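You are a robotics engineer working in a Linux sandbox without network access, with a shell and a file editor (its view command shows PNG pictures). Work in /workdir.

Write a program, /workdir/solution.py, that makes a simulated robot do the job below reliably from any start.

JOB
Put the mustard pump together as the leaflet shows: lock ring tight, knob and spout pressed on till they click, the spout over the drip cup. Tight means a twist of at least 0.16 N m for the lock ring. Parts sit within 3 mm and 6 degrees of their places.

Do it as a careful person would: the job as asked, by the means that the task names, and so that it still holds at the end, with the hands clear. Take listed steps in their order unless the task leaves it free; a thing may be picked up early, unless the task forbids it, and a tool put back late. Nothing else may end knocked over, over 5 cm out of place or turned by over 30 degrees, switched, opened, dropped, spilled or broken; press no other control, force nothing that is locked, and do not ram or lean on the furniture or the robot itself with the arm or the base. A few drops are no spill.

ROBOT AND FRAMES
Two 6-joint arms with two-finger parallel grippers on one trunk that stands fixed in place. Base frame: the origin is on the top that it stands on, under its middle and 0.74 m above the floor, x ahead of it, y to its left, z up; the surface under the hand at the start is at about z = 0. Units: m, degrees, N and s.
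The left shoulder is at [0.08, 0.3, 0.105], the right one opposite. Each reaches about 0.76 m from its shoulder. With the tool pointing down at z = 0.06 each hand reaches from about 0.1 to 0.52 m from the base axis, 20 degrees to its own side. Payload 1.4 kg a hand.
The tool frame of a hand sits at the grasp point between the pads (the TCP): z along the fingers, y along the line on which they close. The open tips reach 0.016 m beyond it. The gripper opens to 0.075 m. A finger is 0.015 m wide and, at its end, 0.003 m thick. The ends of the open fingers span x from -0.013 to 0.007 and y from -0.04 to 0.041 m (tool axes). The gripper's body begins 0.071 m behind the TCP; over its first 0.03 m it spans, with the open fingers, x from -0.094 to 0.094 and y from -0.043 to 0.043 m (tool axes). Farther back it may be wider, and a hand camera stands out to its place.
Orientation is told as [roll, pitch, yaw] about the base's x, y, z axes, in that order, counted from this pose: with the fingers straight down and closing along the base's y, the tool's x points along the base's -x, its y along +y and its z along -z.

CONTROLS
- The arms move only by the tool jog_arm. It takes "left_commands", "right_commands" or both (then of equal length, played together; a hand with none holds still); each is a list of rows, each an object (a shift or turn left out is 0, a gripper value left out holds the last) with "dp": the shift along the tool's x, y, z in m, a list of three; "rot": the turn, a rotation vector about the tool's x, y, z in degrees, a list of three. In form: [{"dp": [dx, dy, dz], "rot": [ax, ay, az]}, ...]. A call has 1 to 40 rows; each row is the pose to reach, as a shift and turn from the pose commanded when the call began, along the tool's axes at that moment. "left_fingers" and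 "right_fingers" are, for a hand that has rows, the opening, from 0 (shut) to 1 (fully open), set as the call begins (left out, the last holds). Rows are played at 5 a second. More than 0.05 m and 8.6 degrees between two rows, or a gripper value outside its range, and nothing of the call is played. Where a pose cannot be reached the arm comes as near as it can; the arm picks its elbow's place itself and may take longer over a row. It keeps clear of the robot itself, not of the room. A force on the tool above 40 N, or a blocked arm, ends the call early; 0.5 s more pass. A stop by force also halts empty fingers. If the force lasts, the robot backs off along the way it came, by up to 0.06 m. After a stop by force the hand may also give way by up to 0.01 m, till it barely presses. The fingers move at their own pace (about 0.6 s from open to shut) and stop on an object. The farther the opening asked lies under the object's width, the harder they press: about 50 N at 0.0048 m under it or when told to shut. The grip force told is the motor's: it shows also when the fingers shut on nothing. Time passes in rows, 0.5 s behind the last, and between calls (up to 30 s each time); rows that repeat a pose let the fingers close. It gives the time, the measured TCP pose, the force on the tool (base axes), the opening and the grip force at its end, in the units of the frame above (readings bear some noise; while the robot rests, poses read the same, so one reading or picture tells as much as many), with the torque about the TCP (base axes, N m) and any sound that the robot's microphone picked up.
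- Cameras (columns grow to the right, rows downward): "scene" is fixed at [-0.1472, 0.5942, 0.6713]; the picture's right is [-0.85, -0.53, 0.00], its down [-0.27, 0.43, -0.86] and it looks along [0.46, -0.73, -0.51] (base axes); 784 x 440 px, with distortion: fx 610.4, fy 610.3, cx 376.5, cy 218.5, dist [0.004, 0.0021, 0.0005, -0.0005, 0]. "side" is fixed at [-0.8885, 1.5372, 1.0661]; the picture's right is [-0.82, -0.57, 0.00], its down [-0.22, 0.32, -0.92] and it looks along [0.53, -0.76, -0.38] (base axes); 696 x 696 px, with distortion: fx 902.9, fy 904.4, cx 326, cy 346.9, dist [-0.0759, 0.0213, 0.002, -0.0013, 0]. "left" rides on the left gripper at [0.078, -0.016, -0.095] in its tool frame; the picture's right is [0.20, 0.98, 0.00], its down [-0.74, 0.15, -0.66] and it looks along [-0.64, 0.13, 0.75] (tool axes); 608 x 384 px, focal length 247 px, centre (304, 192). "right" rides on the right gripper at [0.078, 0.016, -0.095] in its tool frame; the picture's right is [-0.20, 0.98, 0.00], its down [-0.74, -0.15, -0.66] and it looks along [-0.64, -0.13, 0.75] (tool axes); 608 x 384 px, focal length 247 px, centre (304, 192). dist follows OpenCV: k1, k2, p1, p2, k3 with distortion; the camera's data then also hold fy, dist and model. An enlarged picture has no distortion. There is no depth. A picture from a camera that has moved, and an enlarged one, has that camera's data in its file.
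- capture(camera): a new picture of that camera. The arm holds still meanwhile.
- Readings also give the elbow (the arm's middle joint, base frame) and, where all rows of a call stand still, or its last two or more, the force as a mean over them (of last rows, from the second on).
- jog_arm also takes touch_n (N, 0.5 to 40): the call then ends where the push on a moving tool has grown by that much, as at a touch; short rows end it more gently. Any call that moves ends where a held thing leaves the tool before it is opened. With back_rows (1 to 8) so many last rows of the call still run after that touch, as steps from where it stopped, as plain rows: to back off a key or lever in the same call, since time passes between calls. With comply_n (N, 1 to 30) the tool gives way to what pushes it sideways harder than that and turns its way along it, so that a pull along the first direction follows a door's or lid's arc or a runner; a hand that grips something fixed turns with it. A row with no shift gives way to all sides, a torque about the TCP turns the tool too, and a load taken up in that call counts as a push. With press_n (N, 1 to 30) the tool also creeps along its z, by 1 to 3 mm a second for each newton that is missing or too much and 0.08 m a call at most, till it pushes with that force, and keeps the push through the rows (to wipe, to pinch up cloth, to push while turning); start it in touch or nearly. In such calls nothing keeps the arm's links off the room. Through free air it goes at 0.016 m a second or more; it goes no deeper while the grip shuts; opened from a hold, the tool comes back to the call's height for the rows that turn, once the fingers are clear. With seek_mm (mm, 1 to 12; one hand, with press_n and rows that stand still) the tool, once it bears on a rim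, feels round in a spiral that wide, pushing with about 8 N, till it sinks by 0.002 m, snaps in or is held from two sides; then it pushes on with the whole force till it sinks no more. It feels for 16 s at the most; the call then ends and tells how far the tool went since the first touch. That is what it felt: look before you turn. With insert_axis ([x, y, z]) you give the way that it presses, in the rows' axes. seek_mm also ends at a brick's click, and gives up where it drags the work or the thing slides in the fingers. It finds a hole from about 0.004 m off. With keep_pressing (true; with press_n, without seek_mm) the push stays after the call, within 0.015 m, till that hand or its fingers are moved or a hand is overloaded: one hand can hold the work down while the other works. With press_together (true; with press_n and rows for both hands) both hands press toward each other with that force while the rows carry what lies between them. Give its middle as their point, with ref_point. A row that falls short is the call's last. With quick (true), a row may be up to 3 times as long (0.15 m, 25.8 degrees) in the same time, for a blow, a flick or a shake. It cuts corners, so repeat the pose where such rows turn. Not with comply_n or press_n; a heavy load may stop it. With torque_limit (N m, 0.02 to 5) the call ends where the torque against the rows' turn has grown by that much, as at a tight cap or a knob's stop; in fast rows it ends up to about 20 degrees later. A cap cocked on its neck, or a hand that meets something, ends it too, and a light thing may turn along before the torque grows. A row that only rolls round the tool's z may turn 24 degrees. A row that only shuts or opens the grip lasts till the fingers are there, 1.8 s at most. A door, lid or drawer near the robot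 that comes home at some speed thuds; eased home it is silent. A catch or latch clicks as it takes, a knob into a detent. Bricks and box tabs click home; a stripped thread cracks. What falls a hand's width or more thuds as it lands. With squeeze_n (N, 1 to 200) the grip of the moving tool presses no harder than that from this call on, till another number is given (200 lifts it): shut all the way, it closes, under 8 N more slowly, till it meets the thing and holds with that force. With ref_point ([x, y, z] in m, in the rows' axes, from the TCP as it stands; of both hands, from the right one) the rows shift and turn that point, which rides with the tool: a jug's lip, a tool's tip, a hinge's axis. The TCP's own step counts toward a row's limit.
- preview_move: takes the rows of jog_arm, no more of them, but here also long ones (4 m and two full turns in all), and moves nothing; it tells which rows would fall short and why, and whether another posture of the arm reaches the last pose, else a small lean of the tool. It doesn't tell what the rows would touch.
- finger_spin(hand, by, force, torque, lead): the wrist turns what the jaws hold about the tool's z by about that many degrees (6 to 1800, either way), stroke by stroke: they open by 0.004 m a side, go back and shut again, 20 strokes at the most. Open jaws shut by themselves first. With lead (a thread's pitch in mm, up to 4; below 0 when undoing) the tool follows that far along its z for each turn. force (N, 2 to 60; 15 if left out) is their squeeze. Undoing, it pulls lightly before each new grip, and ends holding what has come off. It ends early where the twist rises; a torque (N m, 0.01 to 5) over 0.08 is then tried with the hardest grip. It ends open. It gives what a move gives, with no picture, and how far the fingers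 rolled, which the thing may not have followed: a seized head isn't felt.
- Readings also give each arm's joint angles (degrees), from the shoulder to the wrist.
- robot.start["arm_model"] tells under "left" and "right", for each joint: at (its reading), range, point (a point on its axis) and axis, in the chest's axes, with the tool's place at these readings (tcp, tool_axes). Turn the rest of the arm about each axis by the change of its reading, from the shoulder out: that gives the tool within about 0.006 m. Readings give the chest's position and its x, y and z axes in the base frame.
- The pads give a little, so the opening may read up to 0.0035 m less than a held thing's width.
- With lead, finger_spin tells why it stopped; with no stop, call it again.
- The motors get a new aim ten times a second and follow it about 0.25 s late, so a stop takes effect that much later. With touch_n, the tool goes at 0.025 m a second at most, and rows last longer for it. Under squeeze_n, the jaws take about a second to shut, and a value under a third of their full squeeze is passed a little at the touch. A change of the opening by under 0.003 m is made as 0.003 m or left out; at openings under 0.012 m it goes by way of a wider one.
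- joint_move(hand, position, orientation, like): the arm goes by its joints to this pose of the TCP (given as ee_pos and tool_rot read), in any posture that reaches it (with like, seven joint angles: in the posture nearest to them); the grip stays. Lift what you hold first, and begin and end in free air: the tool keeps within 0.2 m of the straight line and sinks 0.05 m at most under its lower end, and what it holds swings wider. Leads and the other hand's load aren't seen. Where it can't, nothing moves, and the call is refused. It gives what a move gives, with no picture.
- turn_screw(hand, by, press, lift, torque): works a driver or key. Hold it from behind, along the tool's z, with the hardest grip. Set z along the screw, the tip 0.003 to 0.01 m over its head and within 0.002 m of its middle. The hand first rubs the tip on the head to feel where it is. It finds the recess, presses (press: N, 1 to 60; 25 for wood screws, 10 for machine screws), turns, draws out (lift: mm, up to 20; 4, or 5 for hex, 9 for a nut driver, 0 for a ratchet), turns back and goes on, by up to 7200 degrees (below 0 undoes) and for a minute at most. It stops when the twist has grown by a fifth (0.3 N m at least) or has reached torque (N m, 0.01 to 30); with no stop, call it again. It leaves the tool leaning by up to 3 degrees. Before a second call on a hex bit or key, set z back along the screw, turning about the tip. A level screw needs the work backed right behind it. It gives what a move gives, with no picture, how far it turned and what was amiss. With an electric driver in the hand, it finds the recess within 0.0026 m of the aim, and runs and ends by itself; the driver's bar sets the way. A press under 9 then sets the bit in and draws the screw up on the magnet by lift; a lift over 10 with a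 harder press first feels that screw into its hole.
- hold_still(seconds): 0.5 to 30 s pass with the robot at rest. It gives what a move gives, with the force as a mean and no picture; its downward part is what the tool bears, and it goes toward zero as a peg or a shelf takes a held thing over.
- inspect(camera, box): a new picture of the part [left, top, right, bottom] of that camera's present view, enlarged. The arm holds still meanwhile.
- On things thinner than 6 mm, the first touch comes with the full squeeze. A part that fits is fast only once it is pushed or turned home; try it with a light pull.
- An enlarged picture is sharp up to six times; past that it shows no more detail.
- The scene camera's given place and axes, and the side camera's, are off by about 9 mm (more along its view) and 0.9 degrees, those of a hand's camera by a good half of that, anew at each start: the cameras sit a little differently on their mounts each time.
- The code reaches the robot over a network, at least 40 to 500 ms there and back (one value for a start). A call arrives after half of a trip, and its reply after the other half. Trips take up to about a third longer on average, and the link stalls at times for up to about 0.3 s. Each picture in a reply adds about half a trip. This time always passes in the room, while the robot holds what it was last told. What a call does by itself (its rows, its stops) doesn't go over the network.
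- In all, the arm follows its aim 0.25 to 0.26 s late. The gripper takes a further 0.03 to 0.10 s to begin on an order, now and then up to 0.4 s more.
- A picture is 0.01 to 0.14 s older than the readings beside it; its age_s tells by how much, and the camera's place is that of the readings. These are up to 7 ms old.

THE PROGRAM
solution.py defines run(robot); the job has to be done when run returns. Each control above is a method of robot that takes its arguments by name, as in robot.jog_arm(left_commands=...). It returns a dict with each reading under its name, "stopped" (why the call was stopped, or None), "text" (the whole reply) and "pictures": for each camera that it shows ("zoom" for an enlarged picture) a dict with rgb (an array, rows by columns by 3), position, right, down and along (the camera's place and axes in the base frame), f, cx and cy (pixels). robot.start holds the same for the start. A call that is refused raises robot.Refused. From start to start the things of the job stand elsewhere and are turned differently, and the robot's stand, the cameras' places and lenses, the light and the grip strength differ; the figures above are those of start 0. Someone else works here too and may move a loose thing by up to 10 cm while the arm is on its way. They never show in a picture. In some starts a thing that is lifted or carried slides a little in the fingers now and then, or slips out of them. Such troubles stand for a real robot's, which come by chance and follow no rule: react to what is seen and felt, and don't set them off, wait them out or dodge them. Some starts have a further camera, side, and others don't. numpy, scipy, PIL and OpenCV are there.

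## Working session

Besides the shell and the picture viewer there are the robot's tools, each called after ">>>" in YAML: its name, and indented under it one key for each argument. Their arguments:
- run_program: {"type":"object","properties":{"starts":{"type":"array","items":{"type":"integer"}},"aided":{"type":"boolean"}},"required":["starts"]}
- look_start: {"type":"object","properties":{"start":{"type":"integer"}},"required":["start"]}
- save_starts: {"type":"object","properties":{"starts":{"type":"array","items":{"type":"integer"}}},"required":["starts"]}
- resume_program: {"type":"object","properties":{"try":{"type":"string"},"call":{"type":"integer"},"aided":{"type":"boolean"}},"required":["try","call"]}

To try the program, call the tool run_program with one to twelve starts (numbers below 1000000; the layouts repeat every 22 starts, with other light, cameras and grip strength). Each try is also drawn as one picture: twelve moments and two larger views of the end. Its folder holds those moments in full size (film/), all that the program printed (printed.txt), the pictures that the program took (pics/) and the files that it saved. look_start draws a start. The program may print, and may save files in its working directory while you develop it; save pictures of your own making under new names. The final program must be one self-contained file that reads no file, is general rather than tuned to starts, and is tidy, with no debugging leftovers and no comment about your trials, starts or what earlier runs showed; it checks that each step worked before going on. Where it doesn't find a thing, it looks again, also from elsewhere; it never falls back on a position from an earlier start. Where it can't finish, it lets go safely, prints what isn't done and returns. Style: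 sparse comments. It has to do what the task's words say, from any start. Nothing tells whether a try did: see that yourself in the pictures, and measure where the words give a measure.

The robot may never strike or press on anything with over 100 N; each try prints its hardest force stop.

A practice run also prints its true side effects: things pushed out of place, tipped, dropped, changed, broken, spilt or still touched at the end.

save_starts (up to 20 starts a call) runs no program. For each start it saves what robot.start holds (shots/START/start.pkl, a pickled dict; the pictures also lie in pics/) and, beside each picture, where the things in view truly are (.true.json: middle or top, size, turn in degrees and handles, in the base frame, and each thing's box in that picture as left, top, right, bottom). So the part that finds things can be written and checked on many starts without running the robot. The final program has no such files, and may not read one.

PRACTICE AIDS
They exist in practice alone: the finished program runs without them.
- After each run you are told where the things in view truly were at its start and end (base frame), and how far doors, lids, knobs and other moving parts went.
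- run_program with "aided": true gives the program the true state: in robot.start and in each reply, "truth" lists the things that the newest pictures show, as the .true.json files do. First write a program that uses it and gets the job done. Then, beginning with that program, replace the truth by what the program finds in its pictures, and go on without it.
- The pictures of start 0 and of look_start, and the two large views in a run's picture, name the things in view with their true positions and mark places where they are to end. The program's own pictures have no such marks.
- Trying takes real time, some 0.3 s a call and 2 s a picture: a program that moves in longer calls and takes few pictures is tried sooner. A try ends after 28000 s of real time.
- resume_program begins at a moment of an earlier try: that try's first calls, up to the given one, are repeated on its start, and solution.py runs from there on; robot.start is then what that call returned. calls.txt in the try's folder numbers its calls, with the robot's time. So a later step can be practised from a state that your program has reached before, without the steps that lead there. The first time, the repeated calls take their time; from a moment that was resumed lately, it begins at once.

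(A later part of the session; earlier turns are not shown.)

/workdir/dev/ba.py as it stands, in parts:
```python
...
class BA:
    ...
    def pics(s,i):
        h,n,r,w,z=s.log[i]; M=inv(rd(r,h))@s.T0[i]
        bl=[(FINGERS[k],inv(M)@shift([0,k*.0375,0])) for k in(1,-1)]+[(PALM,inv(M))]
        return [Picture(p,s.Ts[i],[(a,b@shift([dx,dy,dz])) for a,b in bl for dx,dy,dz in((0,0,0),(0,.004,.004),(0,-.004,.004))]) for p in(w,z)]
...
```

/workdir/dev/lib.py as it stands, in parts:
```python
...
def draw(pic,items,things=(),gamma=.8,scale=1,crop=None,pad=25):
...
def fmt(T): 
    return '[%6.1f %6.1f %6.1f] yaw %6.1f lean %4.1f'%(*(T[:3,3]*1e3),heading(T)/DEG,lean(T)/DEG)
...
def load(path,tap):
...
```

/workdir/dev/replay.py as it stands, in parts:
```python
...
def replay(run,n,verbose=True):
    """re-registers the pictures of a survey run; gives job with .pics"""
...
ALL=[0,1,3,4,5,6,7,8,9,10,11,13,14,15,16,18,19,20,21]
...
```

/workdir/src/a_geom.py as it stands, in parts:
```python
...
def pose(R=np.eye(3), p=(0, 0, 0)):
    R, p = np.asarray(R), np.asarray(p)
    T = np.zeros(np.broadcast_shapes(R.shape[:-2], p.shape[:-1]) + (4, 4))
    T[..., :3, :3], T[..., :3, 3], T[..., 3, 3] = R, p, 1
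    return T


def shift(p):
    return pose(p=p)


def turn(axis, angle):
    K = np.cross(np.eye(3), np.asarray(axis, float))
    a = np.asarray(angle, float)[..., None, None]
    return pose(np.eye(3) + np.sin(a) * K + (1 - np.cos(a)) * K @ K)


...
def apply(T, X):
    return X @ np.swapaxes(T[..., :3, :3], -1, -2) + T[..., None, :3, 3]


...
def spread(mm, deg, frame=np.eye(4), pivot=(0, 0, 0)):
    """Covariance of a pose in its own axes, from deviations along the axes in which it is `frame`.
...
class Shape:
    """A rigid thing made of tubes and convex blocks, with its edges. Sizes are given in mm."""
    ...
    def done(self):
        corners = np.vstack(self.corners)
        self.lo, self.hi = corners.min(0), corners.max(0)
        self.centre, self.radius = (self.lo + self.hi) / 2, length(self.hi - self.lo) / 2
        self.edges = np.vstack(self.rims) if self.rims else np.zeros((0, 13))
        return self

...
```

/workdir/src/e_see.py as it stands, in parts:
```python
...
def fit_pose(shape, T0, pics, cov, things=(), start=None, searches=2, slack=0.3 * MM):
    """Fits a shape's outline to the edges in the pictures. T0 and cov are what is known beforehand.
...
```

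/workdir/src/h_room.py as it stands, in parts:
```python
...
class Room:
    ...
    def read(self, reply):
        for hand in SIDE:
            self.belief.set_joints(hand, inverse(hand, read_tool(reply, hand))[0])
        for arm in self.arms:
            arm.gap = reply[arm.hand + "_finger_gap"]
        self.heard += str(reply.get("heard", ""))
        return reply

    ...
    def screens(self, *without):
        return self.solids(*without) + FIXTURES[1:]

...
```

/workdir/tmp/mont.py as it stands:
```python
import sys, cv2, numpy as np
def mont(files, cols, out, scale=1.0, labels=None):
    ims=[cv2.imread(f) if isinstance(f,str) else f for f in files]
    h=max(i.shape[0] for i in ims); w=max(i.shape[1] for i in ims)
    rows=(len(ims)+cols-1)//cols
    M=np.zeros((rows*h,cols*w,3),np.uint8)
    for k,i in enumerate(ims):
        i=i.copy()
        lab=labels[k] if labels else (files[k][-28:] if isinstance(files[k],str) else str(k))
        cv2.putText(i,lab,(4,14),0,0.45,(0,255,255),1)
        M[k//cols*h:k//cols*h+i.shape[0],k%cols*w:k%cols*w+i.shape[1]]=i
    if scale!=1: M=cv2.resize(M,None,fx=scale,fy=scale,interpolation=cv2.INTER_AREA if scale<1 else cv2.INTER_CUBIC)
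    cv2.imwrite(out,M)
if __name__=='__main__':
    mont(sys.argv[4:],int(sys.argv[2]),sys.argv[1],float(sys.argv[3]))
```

```bash
cd /workdir; cat src/j_plan.py src/k_job.py; cat dev/lib.py; cat solution.py
```

```text
# ---------------------------------------------------------------- choosing grips

SPINS = turn(EZ, np.arange(0, 360, 10) * DEG)
TILTS = turn(EY, np.arange(-180, 180, 7.5) * DEG)
APPROACH = 0.05


def open_gap(hold):
    return min(hold.width + 0.016, OPENING)


def loose_gap(hold):
    return min(hold.width + 0.011, OPENING)


@cache
def grips(part, hold):
    """The tool's poses in the part's frame, by kind and spin, and what each costs."""
    kinds = np.vstack([TILTS @ DOWN @ shift(-pad) for pad in hold.pads])
    G = hold.frame @ SPINS @ kinds[:, None]
    tried = (G[:, :1] if part.round else G).reshape(-1, 4, 4)
    itself, rough = [(part.shape, np.eye(4))], hand_balls("left", open_gap(hold), False)
    free = clearance(itself, moved(tried, hand_balls("left", hold.width + 4 * MM)), 0.001) > 0
    for back in (0.015, 0.03, APPROACH):
        free[free] = clearance(itself, moved(drawn_back(tried[free], back), hand_balls("left", open_gap(hold))), 0.003) > 0.002
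    price = hold.price + 0.4 * (np.arange(len(kinds)) // len(TILTS))
    cost = np.where(free.reshape(len(kinds), -1), price[:, None], np.inf) * np.ones(len(SPINS))
    useful = np.isfinite(cost).any(1)
    return G[useful], cost[useful]


def effort(arm, ways, gap, things, least=0.0, nearest=1):
    """The cost of each row of tool poses: infinite unless all can be taken. Only the nearest ones may be tight."""
    cost = np.full(len(ways), np.inf)
    q, margin = arm.solve(ways)
    ok, room = np.flatnonzero(margin.min(1) > 3 * DEG), np.full(len(ways), np.inf)
    for k in range(ways.shape[1]):
        if len(ok):
            left = arm.room_left(q[ok, k], things, gap, fine=True) - (k >= nearest) * 0.0015
            room[ok] = np.minimum(room[ok], left)
            ok = ok[left > least]
    cost[ok] = (2 * ramp(margin[ok].min(1), 12 * DEG, 3 * DEG) + 1.5 * ramp(room[ok], 0.007, 0)
                + 0.8 * np.abs(q[ok, 0, 4] - np.pi / 2) + 0.3 * np.abs(q[ok, 0, 5]) + ramp(q[ok, 0, 0], 25 * DEG, 75 * DEG))
    return cost


class Planner:
    def __init__(self, room):
        self.room = room

    def goal(self, part):
        """Where a part belongs, going by the thing that takes it."""
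        seat = self.room.pose("well") @ part.seat
        if part.base == "well":
            return seat
        mouth = part.seat[None, :3, 3] + part.entry * EZ
        offset = apply(self.room.pose(part.base) @ inv(part.base.seat), mouth) - apply(self.room.pose("well"), mouth)
        return shift(offset[0]) @ seat

    def placing(self, arm, part, hold, G):
        """The cost of setting the part in with each grip, and the height at which to let go."""
        tools, things = self.goal(part) @ G, self.room.things(part)
        cost, drops = np.full(len(G), np.inf), np.zeros(len(G))
        for drop in part.drops:
            k = np.flatnonzero(np.isinf(cost))
            low = raised(tools[k], drop)
            ways = np.stack([low, drawn_back(low, APPROACH / 2), drawn_back(low, APPROACH),
                             raised(tools[k], max(part.entry, drop) + 0.015)], 1)
            cost[k], drops[k] = effort(arm, ways, loose_gap(hold), things, 0.001) + 30 * (drop - part.drops[0]), drop
            k = k[np.isfinite(cost[k])]
            cost[k[clearance(things, moved(raised(tools[k], drop), finger_balls(hold.width)), 0.002) < 0.001]] = np.inf
        return cost + 1.5 * np.arccos(-tools[:, 2, 2].clip(-1, 1)), drops

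    def placing_costs(self, arm, part, hold):
        G, price = grips(part, hold)
        cost, ok = np.full(price.shape, np.inf), np.isfinite(price)
        cost[ok] = self.placing(arm, part, hold, G[ok])[0]
        return cost.min(1, keepdims=True) * np.ones(len(SPINS)) if part.round else cost

    def stroke(self, part):
        """The arm, the first grip and the angle of the longest clockwise turn round a seated part."""
        hold, best = part.holds[0], (0,)
        G, price = grips(part, hold)
        tools = self.goal(part) @ G.reshape(-1, 4, 4)
        ways = np.stack([tools, raised(tools, part.drops[0]), drawn_back(tools, APPROACH / 2)], 1)
        for arm in self.room.arms:
            cost = effort(arm, ways, loose_gap(hold), self.room.things(part), 0.002).reshape(price.shape) + price
            for count in range(4, 18):
                runs = np.mean([np.roll(cost, k, 1) for k in range(count + 1)], axis=0)
                if count - 2 * runs.min() + 99 > best[0]:
                    best = count - 2 * runs.min() + 99, arm, G.reshape(-1, 4, 4)[runs.argmin()], count * 10 * DEG
        if not best[0]:
            raise Failed("no room to turn the " + part.name)
        return best[1:]

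    def picking(self, arm, part, hold, G):
        tools = self.room.pose(part) @ G
        ways = np.stack([tools, drawn_back(tools, APPROACH / 2), drawn_back(tools, APPROACH), raised(tools, 0.035)], 1)
        return effort(arm, ways, open_gap(hold), self.room.things(part), -0.0005)

    def picking_costs(self, arm, part, hold):
        G, price = grips(part, hold)
        cost, ok = price.copy(), np.isfinite(price)
        cost[ok] += self.picking(arm, part, hold, G[ok])
        return cost

    def first_grip(self, part):
        """The arm, hold and grip with which to pick a part up."""
        options = []
        for arm in self.room.arms:
            for hold in part.holds:
                cost = self.picking_costs(arm, part, hold)
                if np.isfinite(cost).any():
                    cost = cost + self.placing_costs(arm, part, hold)
                    options.append((cost.min(), arm, hold, grips(part, hold)[0].reshape(-1, 4, 4)[cost.argmin()]))
        best = min(options, key=lambda option: option[0], default=(np.inf,))
        if np.isinf(best[0]):
            raise Failed("no grip for the " + part.name)
        return best


# ---------------------------------------------------------------- the job

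class Job:
    def __init__(self, robot):
        self.room = Room(robot)
        self.plan, self.seated = Planner(self.room), []

    def gauge(self, cameras, part, bases=(), points=None):
        """Measures a part, and what it is to meet, with each camera. Gives in how many it was seen."""
        room = self.room
        pics = [room.picture(camera, room.around(part) if points is None else points) for camera in cameras]
        for pic in pics:
            for name in bases:
                room.observe(pic, name)
        for arm in room.arms:
            if arm.held is part:
                self.catch_slip(arm, pics)
        return sum(room.observe(pic, part).good for pic in pics)

    def catch_slip(self, arm, pics):
        """Looks whether the held part has slid or turned between the pads."""
        room, part = self.room, arm.held
        for pic in pics:
            pic.T = room.pose(pic.camera)
        T, screens = room.pose(part), room.screens(part)
        fit = lambda T, mm, deg: fit_pose(part.shape, T, pics, doubt_of(
            part, T, (mm, 0.7, mm), (0.7, deg, 0.7), arm.tool(), arm.hold.frame[:3, 3]), screens, slack=0.7 * MM)
        down = -T[:3, 2] if part is SPRING else -EZ
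        same = fit(T, 1, 1)
        slid = max((fit(shift(k * PITCH * down) @ T, 3, 5) for k in range(-1, 4)), key=Fit.merit)
        if slid.merit() > same.merit() + 0.04:
            room.hang(part, arm.hand, slid.T, (2, 0.5, 2), (0.7, 2, 0.7), arm.tool())
        else:
            room.loosen(part, (0.4, 0.1, 0.4), (0.1, 0.5, 0.1), arm.tool())

    def grasp(self, arm, part, hold, G):
        room = self.room
        arm.travel(arm.solve(drawn_back(room.pose(part) @ G, APPROACH))[0], open_gap(hold))
        room.register(room.picture(arm.camera))
        room.loosen(part, (2, 2, 0.3), (0.5, 0.5, 2))
        if not self.gauge([arm.camera], part):
            raise Failed("the %s is not where it was" % part.name)
        self.gauge(["scene"], part)
        arm.settle(drawn_back(room.pose(part) @ G, 0.025), tries=1)
        self.gauge([arm.camera], part)
        for _ in range(3):
            arm.settle(room.pose(part) @ G, step=0.005, tries=2)
            self.gauge([arm.camera], part)
            if length((arm.tool() - room.pose(part) @ G)[:3, 3]) < (1.3 if part is BALL else 2) * MM:
                break
        arm.grip(0, part.squeeze)
        if not -4 * MM < arm.gap - hold.width < 1.5 * MM:
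            raise Failed("the grip missed the " + part.name)
        H = arm.carried(part)
        centre, axis = (H @ hold.frame)[:3, 3], (H @ hold.frame)[:3, 2]
        H = shift(-centre[1] * EY) @ about(centre, swing(axis, unit(axis * [1, 0, 1]))) @ H
        room.hang(part, arm.hand, arm.tool() @ H, (1.5, 0.5, 1.5), (1, 2, 1), arm.tool())
        arm.held, arm.hold = part, hold

    def pick(self, part):
        cost, arm, hold, G = self.plan.first_grip(part)
        self.grasp(arm, part, hold, G)
        arm.glide(raised(arm.tool(), 0.045), 0.004)
        self.gauge([arm.camera], part)
        return arm

    def bases(self, part):
        return ["well"] + [base for base in (LID, BARREL, PLUNGER) if base in self.seated]

    def site(self, part, top):
        """The corners of a box round where a part goes in."""
        goal = self.plan.goal(part)
        mouth = goal[:3, 3] + part.entry * EZ
        return np.vstack([self.room.around(part, raised(goal, top)), mouth + grid((-0.04, 0.04), (-0.04, 0.04), -0.035)])

    def misfit(self, part, T):
        """How far a part is from T sideways, at its worst corner, and how far above it."""
        d = self.room.around(part, margin=0) - self.room.around(part, T, 0)
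        return (length(d[:, :2]) * np.repeat([1, 0.5], 4)).max(), d[:, 2].mean()

    def place(self, arm, part):
        room, watcher = self.room, arm.other
        spins = SPINS if part.round else SPINS[:1]
        cost, drops = self.plan.placing(arm, part, arm.hold, spins @ inv(arm.carried(part)))
        if np.isinf(cost.min()):
            raise Failed("the %s can't be set in as it is held" % part.name)
        spin, drop = spins[cost.argmin()], drops[cost.argmin()]
        hover = max(part.entry, drop) + 0.006
        goal = lambda: self.plan.goal(part) @ spin
        tool = lambda height: raised(goal(), height) @ inv(arm.carried(part))
        arm.travel(arm.solve(tool(hover + 0.02))[0])
        sweep = [arm.cloud(arm.solve(T)[0]) for T in (tool(drop), drawn_back(tool(drop), APPROACH))]
        room.post(watcher, self.site(part, hover), sweep, [room.pose(arm.camera)[:3, 3]], PARTS)
        cameras = [arm.camera, watcher.camera, "scene"]
        for attempt in range(3):
            room.loosen_well(0.5 + attempt, 0.5 + attempt)
            self.gauge(cameras, part, self.bases(part), self.site(part, hover + 0.02))
            for _ in range(4):
                arm.settle(tool(hover), 0.7 * MM, point=arm.carried(part)[:3, 3])
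                self.gauge(cameras[:2], part, self.bases(part), self.site(part, hover))
                if self.misfit(part, goal())[0] < 1 * MM:
                    break
            if self.lower(arm, part, goal, tool, drop):
                return cameras
            arm.glide(tool(hover + 0.005), 0.004)
        raise Failed("the %s does not go in" % part.name)

    def lower(self, arm, part, goal, tool, end):
        """Lowers a part in stages, feeling round where it catches. Tells whether it got down to end."""
        height = lambda: self.misfit(part, goal())[1]
        beyond = 0.004 * (end == 0)
        level = height()
        while level > end:
            level = level - 0.016 if level - end > 0.02 else end
            arm.glide(tool(level - beyond * (level == end)), 0.002)
            if height() > level + 0.003 and not (end and height() < end + 0.006):
                a = np.linspace(0, 5 * np.pi, 30)
                r = np.interp(a, [0, 4 * np.pi, 5 * np.pi], [0.001, 0.004, 0])
                T = shift(np.c_[r * np.cos(a), r * np.sin(a), 0 * a]) @ tool(max(level, height() - 0.01) - beyond)
                arm.follow(arm.solve(T)[0])
                if height() > max(level, (T[-1] - tool(0))[2, 3]) + 0.003:
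                    return False
        return True

    def release(self, arm):
        part, room = arm.held, self.room
        T = room.pose(part)
        arm.play([arm.q])
        arm.grip(loose_gap(arm.hold))
        arm.held = None
        room.hang(part, "well", T, 1.5, 1.5)
        arm.glide(drawn_back(arm.tool(), APPROACH), 0.007)

    def screw(self, part):
        """Turns a part down stroke by stroke till it bears the twist."""
        room, hold = self.room, part.holds[0]
        arm, G, angle = self.plan.stroke(part)
        upright = lambda: raised(self.plan.goal(part), self.misfit(part, self.plan.goal(part))[1])
        arc = lambda a, b, step: np.linspace(a, b, int(abs(b - a) / (step * DEG)) + 2)[1:]
        sweep = lambda a, b: arm.follow(arm.solve(upright() @ turn(EZ, arc(a, b, 6)) @ G)[0])
        at, tight = -angle / 2, False
        arm.other.park()
        arm.travel(arm.solve(drawn_back(upright() @ turn(EZ, at) @ G, APPROACH))[0], loose_gap(hold))
        self.recheck(part, [arm.camera, "scene"], 1.5)
        arm.glide(upright() @ turn(EZ, at) @ G, 0.005)
        for _ in range(int(5 * 2 * np.pi / angle)):
            sweep(at, 0)
            self.recheck(part, [arm.camera], 0.5)
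            arm.settle(upright() @ G, 1.5 * MM, tries=2)
            arm.grip(0, 18)
            start, axis, angles = arm.tool(), upright()[:3, 3], arc(0, -angle, 4)
            way = raised(about(axis, turn(EZ, angles)) @ start, angles / (2 * np.pi) * THREAD - 1 * MM)
            try:
                arm.follow(arm.solve(way)[0], torque_limit=0.22)
            except Stopped:
                tight = self.bears_twist(arm, axis)
            at = wrap(heading(arm.tool() @ inv(start)) + angle / 2) - angle / 2
            arm.play([arm.q])
            arm.grip(loose_gap(hold))
            room.hang(part, "well", raised(upright(), max(at / (2 * np.pi) * THREAD, self.plan.goal(part)[2, 3] - axis[2])), 0.5, 0.3)
            if tight:
                break
        sweep(at, -angle / 2)
        arm.glide(drawn_back(arm.tool(), APPROACH), 0.007)
        if not tight:
            raise Failed("the %s does not get tight" % part.name)
        return [arm.camera, "scene"]

    def bears_twist(self, arm, axis):
        start = arm.tool()
        return any(arm.glide(about(axis, turn(EZ, -angle * DEG)) @ start)[arm.hand + "_torque"][2] > 0.38
                   for angle in (3, 4, 5, 6.5, 8))

    def recheck(self, part, cameras, doubt):
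        """Measures a part on the pump anew. Gives in how many pictures it was seen."""
        self.room.loosen_well(doubt, doubt)
        self.room.loosen(part, (0.5 * doubt, 0.5 * doubt, 2 * doubt), doubt)
        return self.gauge(cameras, part, self.bases(part), self.site(part, 0.01))

    def fit(self, part):
        arm = self.pick(part)
        cameras = self.place(arm, part)
        self.release(arm)
        T, goal = self.room.pose(part), self.plan.goal(part)
        self.room.hang(part, "well", raised(T, goal[2, 3] - T[2, 3]), (1, 1, 3), (1.5, 1.5, 1))
        self.room.loosen_well()
        self.gauge(cameras, part, self.bases(part), self.site(part, 0))
        self.seated.append(part)
import os; os.environ.setdefault("OPENBLAS_NUM_THREADS","1")
import glob,sys,pickle,json,os,time
sys.path.insert(0,'/workdir/tmp')
from mont import mont
for _f in sorted(glob.glob('/workdir/src/*.py')): exec(compile(open(_f).read(),_f,'exec'))
np.set_printoptions(precision=2,suppress=True,linewidth=170)
def draw(pic,items,things=(),gamma=.8,scale=1,crop=None,pad=25):
    im=(255*(pic.levels[0][...,::-1]/255)**gamma).astype(np.uint8).copy()
    o=np.zeros(2); us=[outline_in(pic,s,T,things,700) for s,T in items]
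    if crop:
        U=np.vstack([u[0] for u in us])
        if len(U)<3: return np.zeros((crop,crop,3),np.uint8)
        c=(U.min(0)+U.max(0))/2; h=(U.max(0)-U.min(0)).max()/2+pad; scale=crop/2/h; o=c-h
    size=(crop,crop) if crop else tuple((pic.size*scale).astype(int))
    im=cv2.warpAffine(im,np.array([[scale,0,-o[0]*scale],[0,scale,-o[1]*scale]]),size,flags=cv2.INTER_CUBIC)
    for u,n,st,J in us:
        for p,s in zip((u-o)*scale,st): cv2.circle(im,(int(round(p[0])),int(round(p[1]))),1 if scale>1.5 else 0,(0,255,0) if s>=0 else (255,0,255),-1)
    return im
def fmt(T): 
    return '[%6.1f %6.1f %6.1f] yaw %6.1f lean %4.1f'%(*(T[:3,3]*1e3),heading(T)/DEG,lean(T)/DEG)
TN={'drip cup':'drip cup','lid':'pump lid','barrel':'pump barrel','ball':'valve ball','plunger':'pump plunger','lock ring':'lock ring','knob':'pump knob','spout':'pump spout','spring':'pump spring'}
class Tap:
    """dev wrapper of the robot: logs calls, keeps the newest truth"""
    def __init__(s,robot):
        s.robot=robot; s.start=robot.start; s.truth={t['name']:t for t in robot.start.get('truth',[])}; s.n=0; s.clock=0; s.last=robot.start
        s.obs=[]; s.Refused=robot.Refused; s.f=open('log.txt','w'); s.t0=time.process_time()
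    def log(s,*a):
        if s.obs: o=s.obs; s.obs=[]; s.log(' obs',' | '.join(o))
        print('#%d t%.0f c%.0f'%(s.n,s.clock,time.process_time()-s.t0),*a,file=s.f,flush=True)
    def __getattr__(s,k):
        def call(**kw):
            r=getattr(s.robot,k)(**kw); s.n+=1
            for t in r.get('truth') or []: s.truth[t['name']]=t
            if 'clock' in r: s.clock=r['clock']; s.last=r
            if r.get('stopped'): s.log('STOPPED',r['stopped'])
            for key in r:
                if 'sound' in key or 'hear' in key: s.log('SOUND',key,r[key])
            return r
        return call
def instrument(tap,save=False):
    global fit_pose
    orig=Room.observe
    def observe(self,pic,name,*a,**k):
        T0=self.pose(name); fit=orig(self,pic,name,*a,**k); nm=getattr(name,'name',name); c=self.shape(name).centre
        d=(apply(fit.T,c[None])-apply(T0,c[None]))[0]*1e3
        if fit.count: tap.obs.append('%s:%s %.2f%s/%d %.1f'%(pic.camera[0],nm[-5:],fit.score,'' if fit.good else '!',fit.count,length(d)))
        if save and fit.count and (nm not in('well','board') or save>1): cv2.imwrite('o%03d_%s_%s.jpg'%(tap.n,pic.camera[0],nm.replace(' ','')),draw(pic,[(self.shape(name),self.pose(name))],self.screens(name,*k.get('without',())))[::(1 if pic.camera=='scene' else -1),::(1 if pic.camera=='scene' else -1)])
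        return fit
    Room.observe=observe
def slim(p): return dict(on_board=getattr(p,'on_board',None),data=p.data,T=p.T,camera=p.camera,blockers=[('c',np.c_[s.c,s.r],B) if isinstance(s,Cloud) else ('s',[FINGERS[1],FINGERS[-1],PALM].index(s),B) for s,B in p.blockers],grey=p.grey)
def fat(d):
    p=Picture(d['data'],d['T'],[(Cloud(b[1]) if b[0]=='c' else (FINGERS[1],FINGERS[-1],PALM)[b[1]],b[2]) for b in d['blockers'] if isinstance(b,tuple)]); p.camera=d['camera']; p.grey=d['grey']; p.on_board=d.get('on_board'); return p
import copyreg
def _part(n): return next(p for p in PARTS if p.name==n)
class _P(pickle.Pickler):
    def persistent_id(s,o):
        if isinstance(o,Part): return ('p',o.name)
        if isinstance(o,Hold): return next(('h',p.name,p.holds.index(o)) for p in PARTS if o in p.holds)
        if isinstance(o,Tap): return ('t',)
        if isinstance(o,Picture): return ('pic',slim(o) if hasattr(o,'camera') else dict(data=o.data,T=o.T,camera=None,blockers=[],grey=o.grey))
        if isinstance(o,(Job,Room,Arm,Belief,Planner)) : return None
def save(job,name):
    objs=dict(job=job.__dict__.copy(),room=job.room.__dict__.copy(),belief=job.room.belief.__dict__,arms=[a.__dict__.copy() for a in job.room.arms])
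    for k in ('room','plan','finder'): objs['job'].pop(k,None)
    for k in ('belief','arms','robot'): objs['room'].pop(k)
    for a in objs['arms']: a.pop('room')
    objs['n']=job.room.robot.n; objs['truth']=job.room.robot.truth
    _P(open(name+'.pkl','wb')).dump(objs); job.room.robot.log('SAVED',name)
def load(path,tap):
    class U(pickle.Unpickler):
        def persistent_load(s,i): return _part(i[1]) if i[0]=='p' else _part(i[1]).holds[i[2]] if i[0]=='h' else fat(i[1]) if i[0]=='pic' else tap
    o=U(open(path,'rb')).load(); job=Job.__new__(Job); room=Room.__new__(Room); b=Belief(); b.__dict__.update(o['belief'])
    room.heard=''; room.wary=False; room.__dict__.update(o['room'],belief=b,robot=tap,arms=[])
    for a in o['arms']: arm=Arm.__new__(Arm); arm.__dict__.update(dict(bend=np.zeros(6),lead=np.zeros(6),friction=FRICTION),**a); arm.room=room; room.arms.append(arm)
    job.__dict__.update(o['job'],room=room,plan=Planner(room))
    if 'Finder' in globals(): job.finder=Finder(room)
    if tap is not None: tap.n=o['n']; tap.truth=o['truth']
    return job
def wrapm(cls,name,before=None,after=None):
    orig=getattr(cls,name)
    def f(self,*a,**k):
        if before: before(self,*a,**k)
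        r=orig(self,*a,**k)
        if after: after(self,r,*a,**k)
        return r
    setattr(cls,name,f)
def trace(tap):
    L=tap.log
    wrapm(Arm,'settle',after=lambda s,r,T,*a,**k: L(' settle',s.hand[0],(s.tool()-T)[:3,3]*1e3))
    wrapm(Arm,'glide',after=lambda s,r,T,*a,**k: sys._getframe(2).f_code.co_name!='settle' and L(' glide',s.hand[0],'z %.1f'%(T[2,3]*1e3),(s.tool()-T)[:3,3]*1e3,'F',tap.last.get(s.hand+'_ft_force'),'T',tap.last.get(s.hand+'_torque')))
    wrapm(Arm,'travel',after=lambda s,r,q,*a,**k: L(' travel',s.hand[0],np.round(q/DEG).astype(int),(s.tool()-s.tool(q))[:3,3]*1e3))
    wrapm(Arm,'grip',after=lambda s,r,*a,**k: L(' grip',s.hand[0],'%.1f'%(s.gap*1e3),tap.last.get(s.hand+'_gripper_force')))
    wrapm(Room,'hang',before=lambda s,p,par,T,*a,**k: sys._getframe(2).f_code.co_name=='catch_slip' and L(' SLIP',(T-s.pose(p))[:3,3]*1e3))
    wrapm(Job,'misfit',after=lambda s,r,p,T: L(' misfit %.1f h %.1f'%(r[0]*1e3,r[1]*1e3),(s.room.pose(p)-T)[:2,3]*1e3))
    wrapm(Job,'fit',before=lambda s,p: L('=====',p.name),after=lambda s,r,p: L('DONE',p.name,'in well',fmt(inv(s.room.pose('well'))@s.room.pose(p)),'truth',[tap.truth[TN[p.name]].get(k) for k in('centre','yaw','tilt','foot_top_z')],[tap.truth['mustard well'][k] for k in('centre','yaw')]))
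def from_truth(job,tap,p):
    room=job.room; t=tap.truth[TN[p.name]]; off=room.pose('board')[:3,3]-np.r_[tap.truth['blue drying board']['centre'][:2],0]
    T=shift(np.array(t['centre'])+off)@turn(EZ,(t['yaw']+90)*DEG)@shift(-p.shape.centre); room.hang(p,'board',T,(2,2,.4),(.3,.3,2)); tap.log('TRUTH',p.name,t)
exec(open('/workdir/dev/lib.py').read())
def run(robot):
    tap=Tap(robot); instrument(tap,False); trace(tap); job=Job(tap); room=job.room
    try:
        job.pics=room.calibrate(); save(job,'s_survey'); tap.log('pics',len(job.pics))
    except Failed as e: print('FAILED',e); tap.log('FAILED',e)
```

```bash
cd /workdir; cat tmp/f1.py; cat tmp/all.sh; cat tmp/v.py; cat dev/replay.py; cat tmp/lg.sh
```

```text
exec(open('/workdir/dev/replay.py').read().split('if __name__')[0])
for n in [int(a) for a in sys.argv[1:]] or ALL:
    tap=type('T',(),{})(); job=load(f'dev/sv{n}.pkl',tap); room=job.room; B=room.pose('board'); off=B[:3,3]-np.r_[tap.truth['blue drying board']['centre'][:2],0]
    for p in job.pics: p.T=B@p.on_board
    t0=time.time(); vol=Volume(job.pics,*(REGION+B[:3,3]*[1,1,0]),room.screens('board'),B[0,3]+.185); line=[]; vol.clear(BOARD,B)
    for part in TILTS_AT_REST:
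        g=job.finder.candidates(vol,part,job.pics); t=tap.truth[TN[part.name]]
        D=lambda f: length(apply(f.T,part.shape.centre[None])[0]-off-t['centre'])*1e3
        ok=g and D(g[0][2])<13 and (part is BALL or abs(lean(g[0][2].T)/DEG-t['tilt'])<6)
        if ok and part is LID: ok=abs(wrap(heading(g[0][2].T)-(t['yaw']+90)*DEG))<.1
        if ok: line.append('%s %.2f/%.2f'%(part.name[-4:],g[0][0],g[0][2].merit()))
        else: print('  %-9s tilt %3d:'%(part.name,t['tilt']),' | '.join('%.2f %.2f d%.0f l%.0f'%(s,f.merit(),D(f),lean(f.T)/DEG) for s,tl,f in g[:5]))
        if g and g[0][0]>1: room.hang(part,'board',g[0][2].T,2,2); vol.clear(part.shape,g[0][2].T)
    print('start',n,'%.0fs'%(time.time()-t0),*line,flush=True)
python $1 0 1 3 4 5 6 7 8 9 10 > tmp/o1.txt 2>&1 & python $1 11 13 14 15 16 18 19 20 21 > tmp/o2.txt 2>&1; wait; cat tmp/o1.txt tmp/o2.txt | sed 's/\b0\././g'
exec(open('/workdir/dev/lib.py').read())
rows=[]
for a in sys.argv[1:]:
  n,nm=a.split(':'); part=next(p for p in PARTS if nm in p.name)
  tap=type('T',(),{})(); job=load(f'dev/sv{n}.pkl',tap); room=job.room; B=room.pose('board'); off=B[:3,3]-np.r_[tap.truth['blue drying board']['centre'][:2],0]
  c=np.array(tap.truth[TN[part.name]]['centre'])+off; ims=[]
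  for p in job.pics:
    p.T=B@p.on_board; u,z=p.project(c[None]); h=p.f*.07/z[0]; s=80/h; o=u[0]-h
    m=looks(p,room.screens('board'),B[0,3]+.185)
    v=m[...,5:]*np.array([60,90,60])+m[...,:1]*np.array([195,165,195])+m[...,1:2]*np.array([195,-90,-60])+m[...,3:4]*np.array([-60,-90,195])+m[...,4:5]*np.array([-60,130,160])
    W=lambda im: cv2.warpAffine(im,np.array([[s,0,-o[0]*s],[0,s,-o[1]*s]]),(160,160))
    ims.append(np.vstack([W(p.levels[0][...,::-1].astype(np.uint8)),W(v.clip(0,255).astype(np.uint8))]))
  while len(ims)<11: ims.append(0*ims[0])
  rows.append(np.hstack(ims[:11]))
cv2.imwrite('tmp/m.jpg',np.vstack(rows))
exec(open('/workdir/dev/lib.py').read())
import PIL.Image
def loadpic(p):
    j=json.load(open(p.replace('.png','.json'))); j['rgb']=np.array(PIL.Image.open(p).convert('RGB')); return j
class Fake:
    Refused=Exception
    def __init__(s,n): s.start=pickle.load(open(f'/workdir/shots/{n}/start.pkl','rb')); s.n=0; s.truth={}
    def capture(s,camera): return {'pictures':{camera:s.next}}
    def inspect(s,camera,box): return {'pictures':{'zoom':s.next}}
    def log(s,*a): pass
def replay(run,n,verbose=True):
    """re-registers the pictures of a survey run; gives job with .pics"""
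    rb=Fake(n); job=Job(rb); room=job.room; fs=sorted(f for f in glob.glob(run+'/pics/*.png') if '/000_' not in f); job.pics=[]; out=[]
    rb.truth=load(run+'/s_survey.pkl',type('T',(),{})()).room.robot.truth
    park=np.r_[REST[0],RAISED[1:]] if '027' in run else REST
    for h in SIDE: room.belief.set_joints(h,park)
    for arm in room.arms: arm.gap=OPENING
    for k,f in enumerate(fs):
        rb.next=loadpic(f)
        if k==0: pic=room.overview()
        elif 'zoom' in f:
            arm=room.arms[int(rb.next['position'][1]<0)] if k==1 or 'zoom' in fs[k-1] else arm
            room.picture(arm.camera); room.sight_fingers(arm)
            if k>1 and 'zoom' not in fs[k-1]: room.belief.set_joints(arm.hand,park)
            continue
        else: pic=room.picture(arm.camera)
        sc=[]; orig=room.observe
        room.observe=lambda *a,**k: (lambda f:(sc.append('%.2f'%f.score),f)[1])(orig(*a,**k))
        ok=room.register(pic); del room.observe
        out.append(pic.camera[0]+('' if ok else '!')+'/'.join(sc))
        if ok: job.pics.append(pic)
    if verbose: print(n,' '.join(out),(room.pose('board')[:2,3]-rb.truth['blue drying board']['centre'][:2])*1e3)
    return job
ALL=[0,1,3,4,5,6,7,8,9,10,11,13,14,15,16,18,19,20,21]
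if __name__=='__main__':
    for n in ALL:
        job=replay(f'/workdir/runs/{"027" if n in [0,1,3,4,6,9,10,11,13,14] else "028"}_start{n}',n); save(job,f'/workdir/dev/sv{n}')
#!/bin/bash
# lg.sh RUN [from-pattern] : compact log
f=$(ls -d /workdir/runs/$1*|tail -1)/log.txt
awk -v p="${2:-=====}" 'index($0,p){f=1} f' $f | sed 's/  */ /g; s/\[ /[/g; s/ \]/]/g; s/ score / /; s/ moved / /; s/ deg$//' | cut -d' ' -f1,4- | cut -c1-${W:-220}
```

View /workdir/start0/pics/000_scene.png

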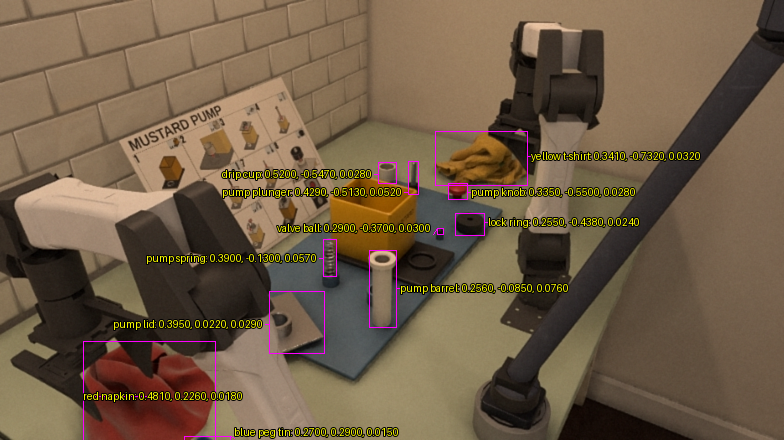

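```bash
cd /workdir; python -c "
import json
for n in (0,5,6,13,17):
    t=json.load(open(f'shots/{n}/pics/000_scene.true.json')) if __import__('os').path.exists(f'shots/{n}/pics/000_scene.true.json') else None
    if t is None: print(__import__('os').listdir(f'shots/{n}'),__import__('os').listdir(f'shots/{n}/pics')); continue
    L=t if isinstance(t,list) else t.get('things',t)
    for x in L:
        if n==0 or any(k in x['name'] for k in ('leaf','board','spout','plunger')): print(n,{k:v for k,v in x.items() if k!='box'})
"
```

```text
0 {'name': 'drip cup', 'centre': [0.52, -0.547, 0.028], 'size': [0.042, 0.042, 0.032], 'yaw': 23.0, 'tilt': 0, 'foot_top_z': [0.012, 0.044]}
0 {'name': 'pump lid', 'centre': [0.395, 0.022, 0.029], 'size': [0.114, 0.134, 0.034], 'yaw': 61.0, 'tilt': 0, 'foot_top_z': [0.012, 0.046]}
0 {'name': 'pump barrel', 'centre': [0.256, -0.085, 0.076], 'size': [0.042, 0.042, 0.128], 'yaw': -9.0, 'tilt': 0, 'foot_top_z': [0.012, 0.14]}
0 {'name': 'valve ball', 'centre': [0.29, -0.37, 0.03], 'size': [0.014, 0.014, 0.014], 'yaw': 91.0, 'tilt': 1, 'foot_top_z': [0.023, 0.037]}
0 {'name': 'pump spring', 'centre': [0.39, -0.13, 0.057], 'size': [0.022, 0.021, 0.09], 'yaw': -90.0, 'tilt': 0, 'foot_top_z': [0.012, 0.102]}
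0 {'name': 'pump plunger', 'centre': [0.429, -0.513, 0.052], 'size': [0.023, 0.022, 0.08], 'yaw': 129.0, 'tilt': 0, 'foot_top_z': [0.012, 0.092]}
0 {'name': 'lock ring', 'centre': [0.255, -0.438, 0.024], 'size': [0.056, 0.056, 0.023], 'yaw': -122.0, 'tilt': 0, 'foot_top_z': [0.012, 0.035]}
0 {'name': 'pump knob', 'centre': [0.335, -0.55, 0.028], 'size': [0.042, 0.042, 0.031], 'yaw': -51.0, 'tilt': 0, 'foot_top_z': [0.012, 0.043]}
0 {'name': 'pump spout', 'centre': [0.391, -0.375, 0.021], 'size': [0.022, 0.082, 0.078], 'yaw': -79.0, 'tilt': 95, 'foot_top_z': [0.007, 0.036]}
0 {'name': 'red napkin', 'centre': [0.481, 0.226, 0.018], 'corners': [[0.355, 0.229, 0.002], [0.459, 0.111, 0.001], [0.558, 0.227, 0.019], [0.422, 0.334, 0.002]], 'top_z': 0.052, 'own_corners': [[0.499, 0.219, 0.008], [0.533, 0.145, 0.01], [0.459, 0.111, 0.001], [0.379, 0.328, 0.001]], 'lies_open': 0.33}
0 {'name': 'blue peg tin', 'centre': [0.27, 0.29, 0.015], 'size': [0.09, 0.12, 0.03], 'yaw': -90.0, 'tilt': 0, 'foot_top_z': [0.0, 0.03]}
0 {'name': 'clothes peg', 'centre': [0.26, 0.195, 0.006], 'size': [0.016, 0.072, 0.011], 'yaw': -90.0, 'tilt': 0, 'foot_top_z': [0.0, 0.011]}
0 {'name': 'green fry carton', 'centre': [0.37, 0.49, 0.012], 'size': [0.054, 0.118, 0.024], 'yaw': -90.0, 'tilt': 0, 'foot_top_z': [0.0, 0.025]}
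0 {'name': 'yellow t-shirt', 'centre': [0.341, -0.732, 0.032], 'corners': [[0.241, -0.803, 0.004], [0.29, -0.833, 0.004], [0.458, -0.685, 0.008], [0.385, -0.633, 0.002]], 'top_z': 0.111, 'own_corners': [[0.345, -0.811, 0.001], [0.337, -0.739, 0.001], [0.439, -0.683, 0.001], [0.264, -0.787, 0.001]], 'lies_open': 0.21, 'neck': [0.363, -0.648, 0.005]}
0 {'name': 'red fry carton', 'centre': [0.21, 0.49, 0.012], 'size': [0.054, 0.118, 0.024], 'yaw': -90.0, 'tilt': 0, 'foot_top_z': [0.0, 0.025]}
0 {'name': 'pizza box lid flap', 'centre': [0.285, 0.575, 0.002], 'handles': [[0.285, 0.56, 0.002]], 'moves': 'turns', 'axis': [-1.0, 0.0, 0.0], 'pivot': [0.285, 0.597, 0.002], 'now': 0.0, 'shut_open': [90.0, 0.0]}
5 {'name': 'pump plunger', 'centre': [0.46, -0.495, 0.052], 'size': [0.023, 0.022, 0.08], 'yaw': 12.0, 'tilt': 0, 'foot_top_z': [0.012, 0.092]}
5 {'name': 'pump spout', 'centre': [0.475, -0.346, 0.019], 'size': [0.022, 0.082, 0.078], 'yaw': 0.0, 'tilt': 111, 'foot_top_z': [-0.009, 0.047]}
5 {'name': 'blue drying board', 'centre': [0.325, -0.205, 0.019], 'size': [0.6, 0.3, 0.037], 'yaw': -90.0, 'tilt': 0, 'foot_top_z': [0.0, 0.037]}
6 {'name': 'pump plunger', 'centre': [0.561, -0.026, 0.034], 'size': [0.023, 0.022, 0.08], 'yaw': -49.0, 'tilt': 46, 'foot_top_z': [-0.005, 0.074]}
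6 {'name': 'pump spout', 'centre': [0.491, -0.442, 0.019], 'size': [0.022, 0.082, 0.078], 'yaw': -56.0, 'tilt': 90, 'foot_top_z': [0.008, 0.03]}
6 {'name': 'blue drying board', 'centre': [0.375, -0.155, 0.019], 'size': [0.6, 0.3, 0.037], 'yaw': -90.0, 'tilt': 0, 'foot_top_z': [0.0, 0.037]}
6 {'name': 'pump leaflet', 'centre': [0.661, -0.159, 0.133], 'size': [0.42, 0.193, 0.265], 'yaw': -89.0, 'tilt': 0, 'foot_top_z': [0.0, 0.265]}
13 {'name': 'pump plunger', 'centre': [0.371, -0.395, 0.052], 'size': [0.023, 0.022, 0.08], 'yaw': 107.0, 'tilt': 0, 'foot_top_z': [0.012, 0.092]}
13 {'name': 'pump spout', 'centre': [0.523, -0.448, 0.02], 'size': [0.022, 0.082, 0.078], 'yaw': 0.0, 'tilt': 117, 'foot_top_z': [-0.008, 0.049]}
17 {'name': 'pump plunger', 'centre': [0.565, -0.101, 0.035], 'size': [0.023, 0.022, 0.08], 'yaw': -128.0, 'tilt': 45, 'foot_top_z': [-0.005, 0.074]}
17 {'name': 'pump spout', 'centre': [0.41, -0.277, 0.021], 'size': [0.022, 0.082, 0.078], 'yaw': 26.0, 'tilt': 95, 'foot_top_z': [0.007, 0.036]}
17 {'name': 'blue drying board', 'centre': [0.375, -0.155, 0.019], 'size': [0.6, 0.3, 0.037], 'yaw': -90.0, 'tilt': 0, 'foot_top_z': [0.0, 0.037]}
17 {'name': 'pump leaflet', 'centre': [0.664, -0.188, 0.133], 'size': [0.42, 0.193, 0.265], 'yaw': -89.0, 'tilt': 0, 'foot_top_z': [0.0, 0.265]}
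```

```bash
cd /workdir; cat > tmp/l1.py <<'E'
exec(open('/workdir/dev/replay.py').read().split('if __name__')[0])
CARD=Shape().box("white",(0,-210,0),(2,210,323),step=6).done()
for n in [int(a) for a in sys.argv[1:]] or ALL:
    tap=type('T',(),{})(); job=load(f'dev/sv{n}.pkl',tap); room=job.room; B=room.pose('board'); off=B[:3,3]-np.r_[tap.truth['blue drying board']['centre'][:2],0]
    for p in job.pics: p.T=B@p.on_board
    T0=B@shift([.188,0,0.002])@turn(EY,35*DEG); t0=time.time()
    cov=spread((10,30,2),(0.05,1.,1.5),inv(B)@T0)
    f=fit_pose(CARD,T0,job.pics,cov,room.screens('board'),searches=3,slack=2*MM)
    c=apply(inv(B)@f.T,CARD.centre[None])[0]; t=tap.truth.get('pump leaflet')
    print(n,'%.2f %d'%(f.score,f.count),fmt(inv(B)@f.T),c*1e3,t and (np.array(t['centre'])+off-B[:3,3])*1e3,t and t['yaw']+90,'%.1fs'%(time.time()-t0))
    if n in(5,13): cv2.imwrite(f'tmp/l{n}.jpg',np.vstack([np.hstack([cv2.resize(draw(p,[(CARD,f.T)],room.screens('board')),(456,288)) for p in job.pics[k:k+3]]) for k in (0,3,6)]))
E
sh tmp/all.sh tmp/l1.py
```

```text
0 .62 685 [ 192.0   50.0    3.5] yaw   -.5 lean 38.0 [292.12  49.26 130.23] [287.  52. 133.] -1.0 .2s
1 .59 948 [ 155.4   -1.2    1.7] yaw   -1.1 lean 33.2 [244.69  -2.91 136.26] [274.  -3. 133.] -3.0 .3s
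3 .56 976 [ 157.8   37.2   -9.9] yaw   -.0 lean 32.2 [244.75  37.15 126.17] [273.  37. 133.] .0 .2s
4 .85 616 [ 189.1  -33.7    4.9] yaw    .9 lean 30.8 [272.56 -32.23 143.14] [285. -31. 133.] 1.0 .2s
5 .66 1080 [ 189.3   -2.3    2.9] yaw   -.1 lean 33.9 [280.19  -2.42 136.39] [285.   . 133.] .0 .3s
6 .74 832 [ 188.2   -5.8    6.0] yaw    .8 lean 31.5 [273.59  -4.51 143.07] [286.  -4. 133.] 1.0 .2s
7 .59 1118 [ 150.7    5.2    5.7] yaw   -.1 lean 36.0 [246.46   5.08 135.75] [284.   4. 133.] .0 .3s
8 .55 1145 [ 152.7  -33.2   -.4] yaw   -.1 lean 34.6 [245.16 -33.41 132.03] [274. -34. 133.] .0 .3s
9 .82 932 [ 194.1    8.7    3.7] yaw   -.6 lean 31.0 [278.03   7.82 141.65] [290.   8. 133.] .0 .2s
10 .79 855 [ 187.7   -.3    5.3] yaw   -.0 lean 30.2 [269.76  -.27 144.47] [285.   . 133.] .0 .2s
11 .56 1039 [ 151.9    1.7    5.4] yaw   -.1 lean 36.8 [249.54   1.54 134.06] [285.   . 133.] .0 .3s
13 .66 872 [ 172.8   21.3    4.0] yaw    .1 lean 34.3 [264.73  21.46 136.76] [268.  25. 133.] .0 .3s
14 .68 739 [ 151.6   -1.7    4.5] yaw   -.0 lean 36.2 [247.82  -1.68 134.21] [273.  -2. 133.] .0 .2s
15 .59 941 [ 151.8   40.4    3.4] yaw    .0 lean 36.3 [248.28  40.31 132.96] [272.  41. 133.] 1.0 .3s
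16 .55 1083 [ 162.2    5.3   -1.1] yaw   -.7 lean 34.5 [254.43   4.14 131.49] [281.   4. 133.] .0 .3s
18 .55 1166 [ 154.3   23.1   -4.6] yaw   -.9 lean 34.1 [245.71  21.56 128.58] [276.  17. 133.] -1.0 .3s
19 .77 926 [ 187.2  -10.2    6.1] yaw    .2 lean 30.8 [270.84  -9.85 144.27] [285.  -9. 133.] .0 .2s
20 .63 879 [ 151.1   11.6    5.8] yaw    .1 lean 34.5 [243.35  11.8  138.33] [285.   . 133.] .0 .2s
21 .53 1301 [ 151.6  -27.2    4.7] yaw    .2 lean 36.4 [248.37 -26.93 134.01] [285. -31. 133.] 2.0 .3s
```

```bash
cd /workdir; python tmp/mont.py tmp/m.jpg 1 1 tmp/l5.jpg; echo
```

```text
(no output)
```

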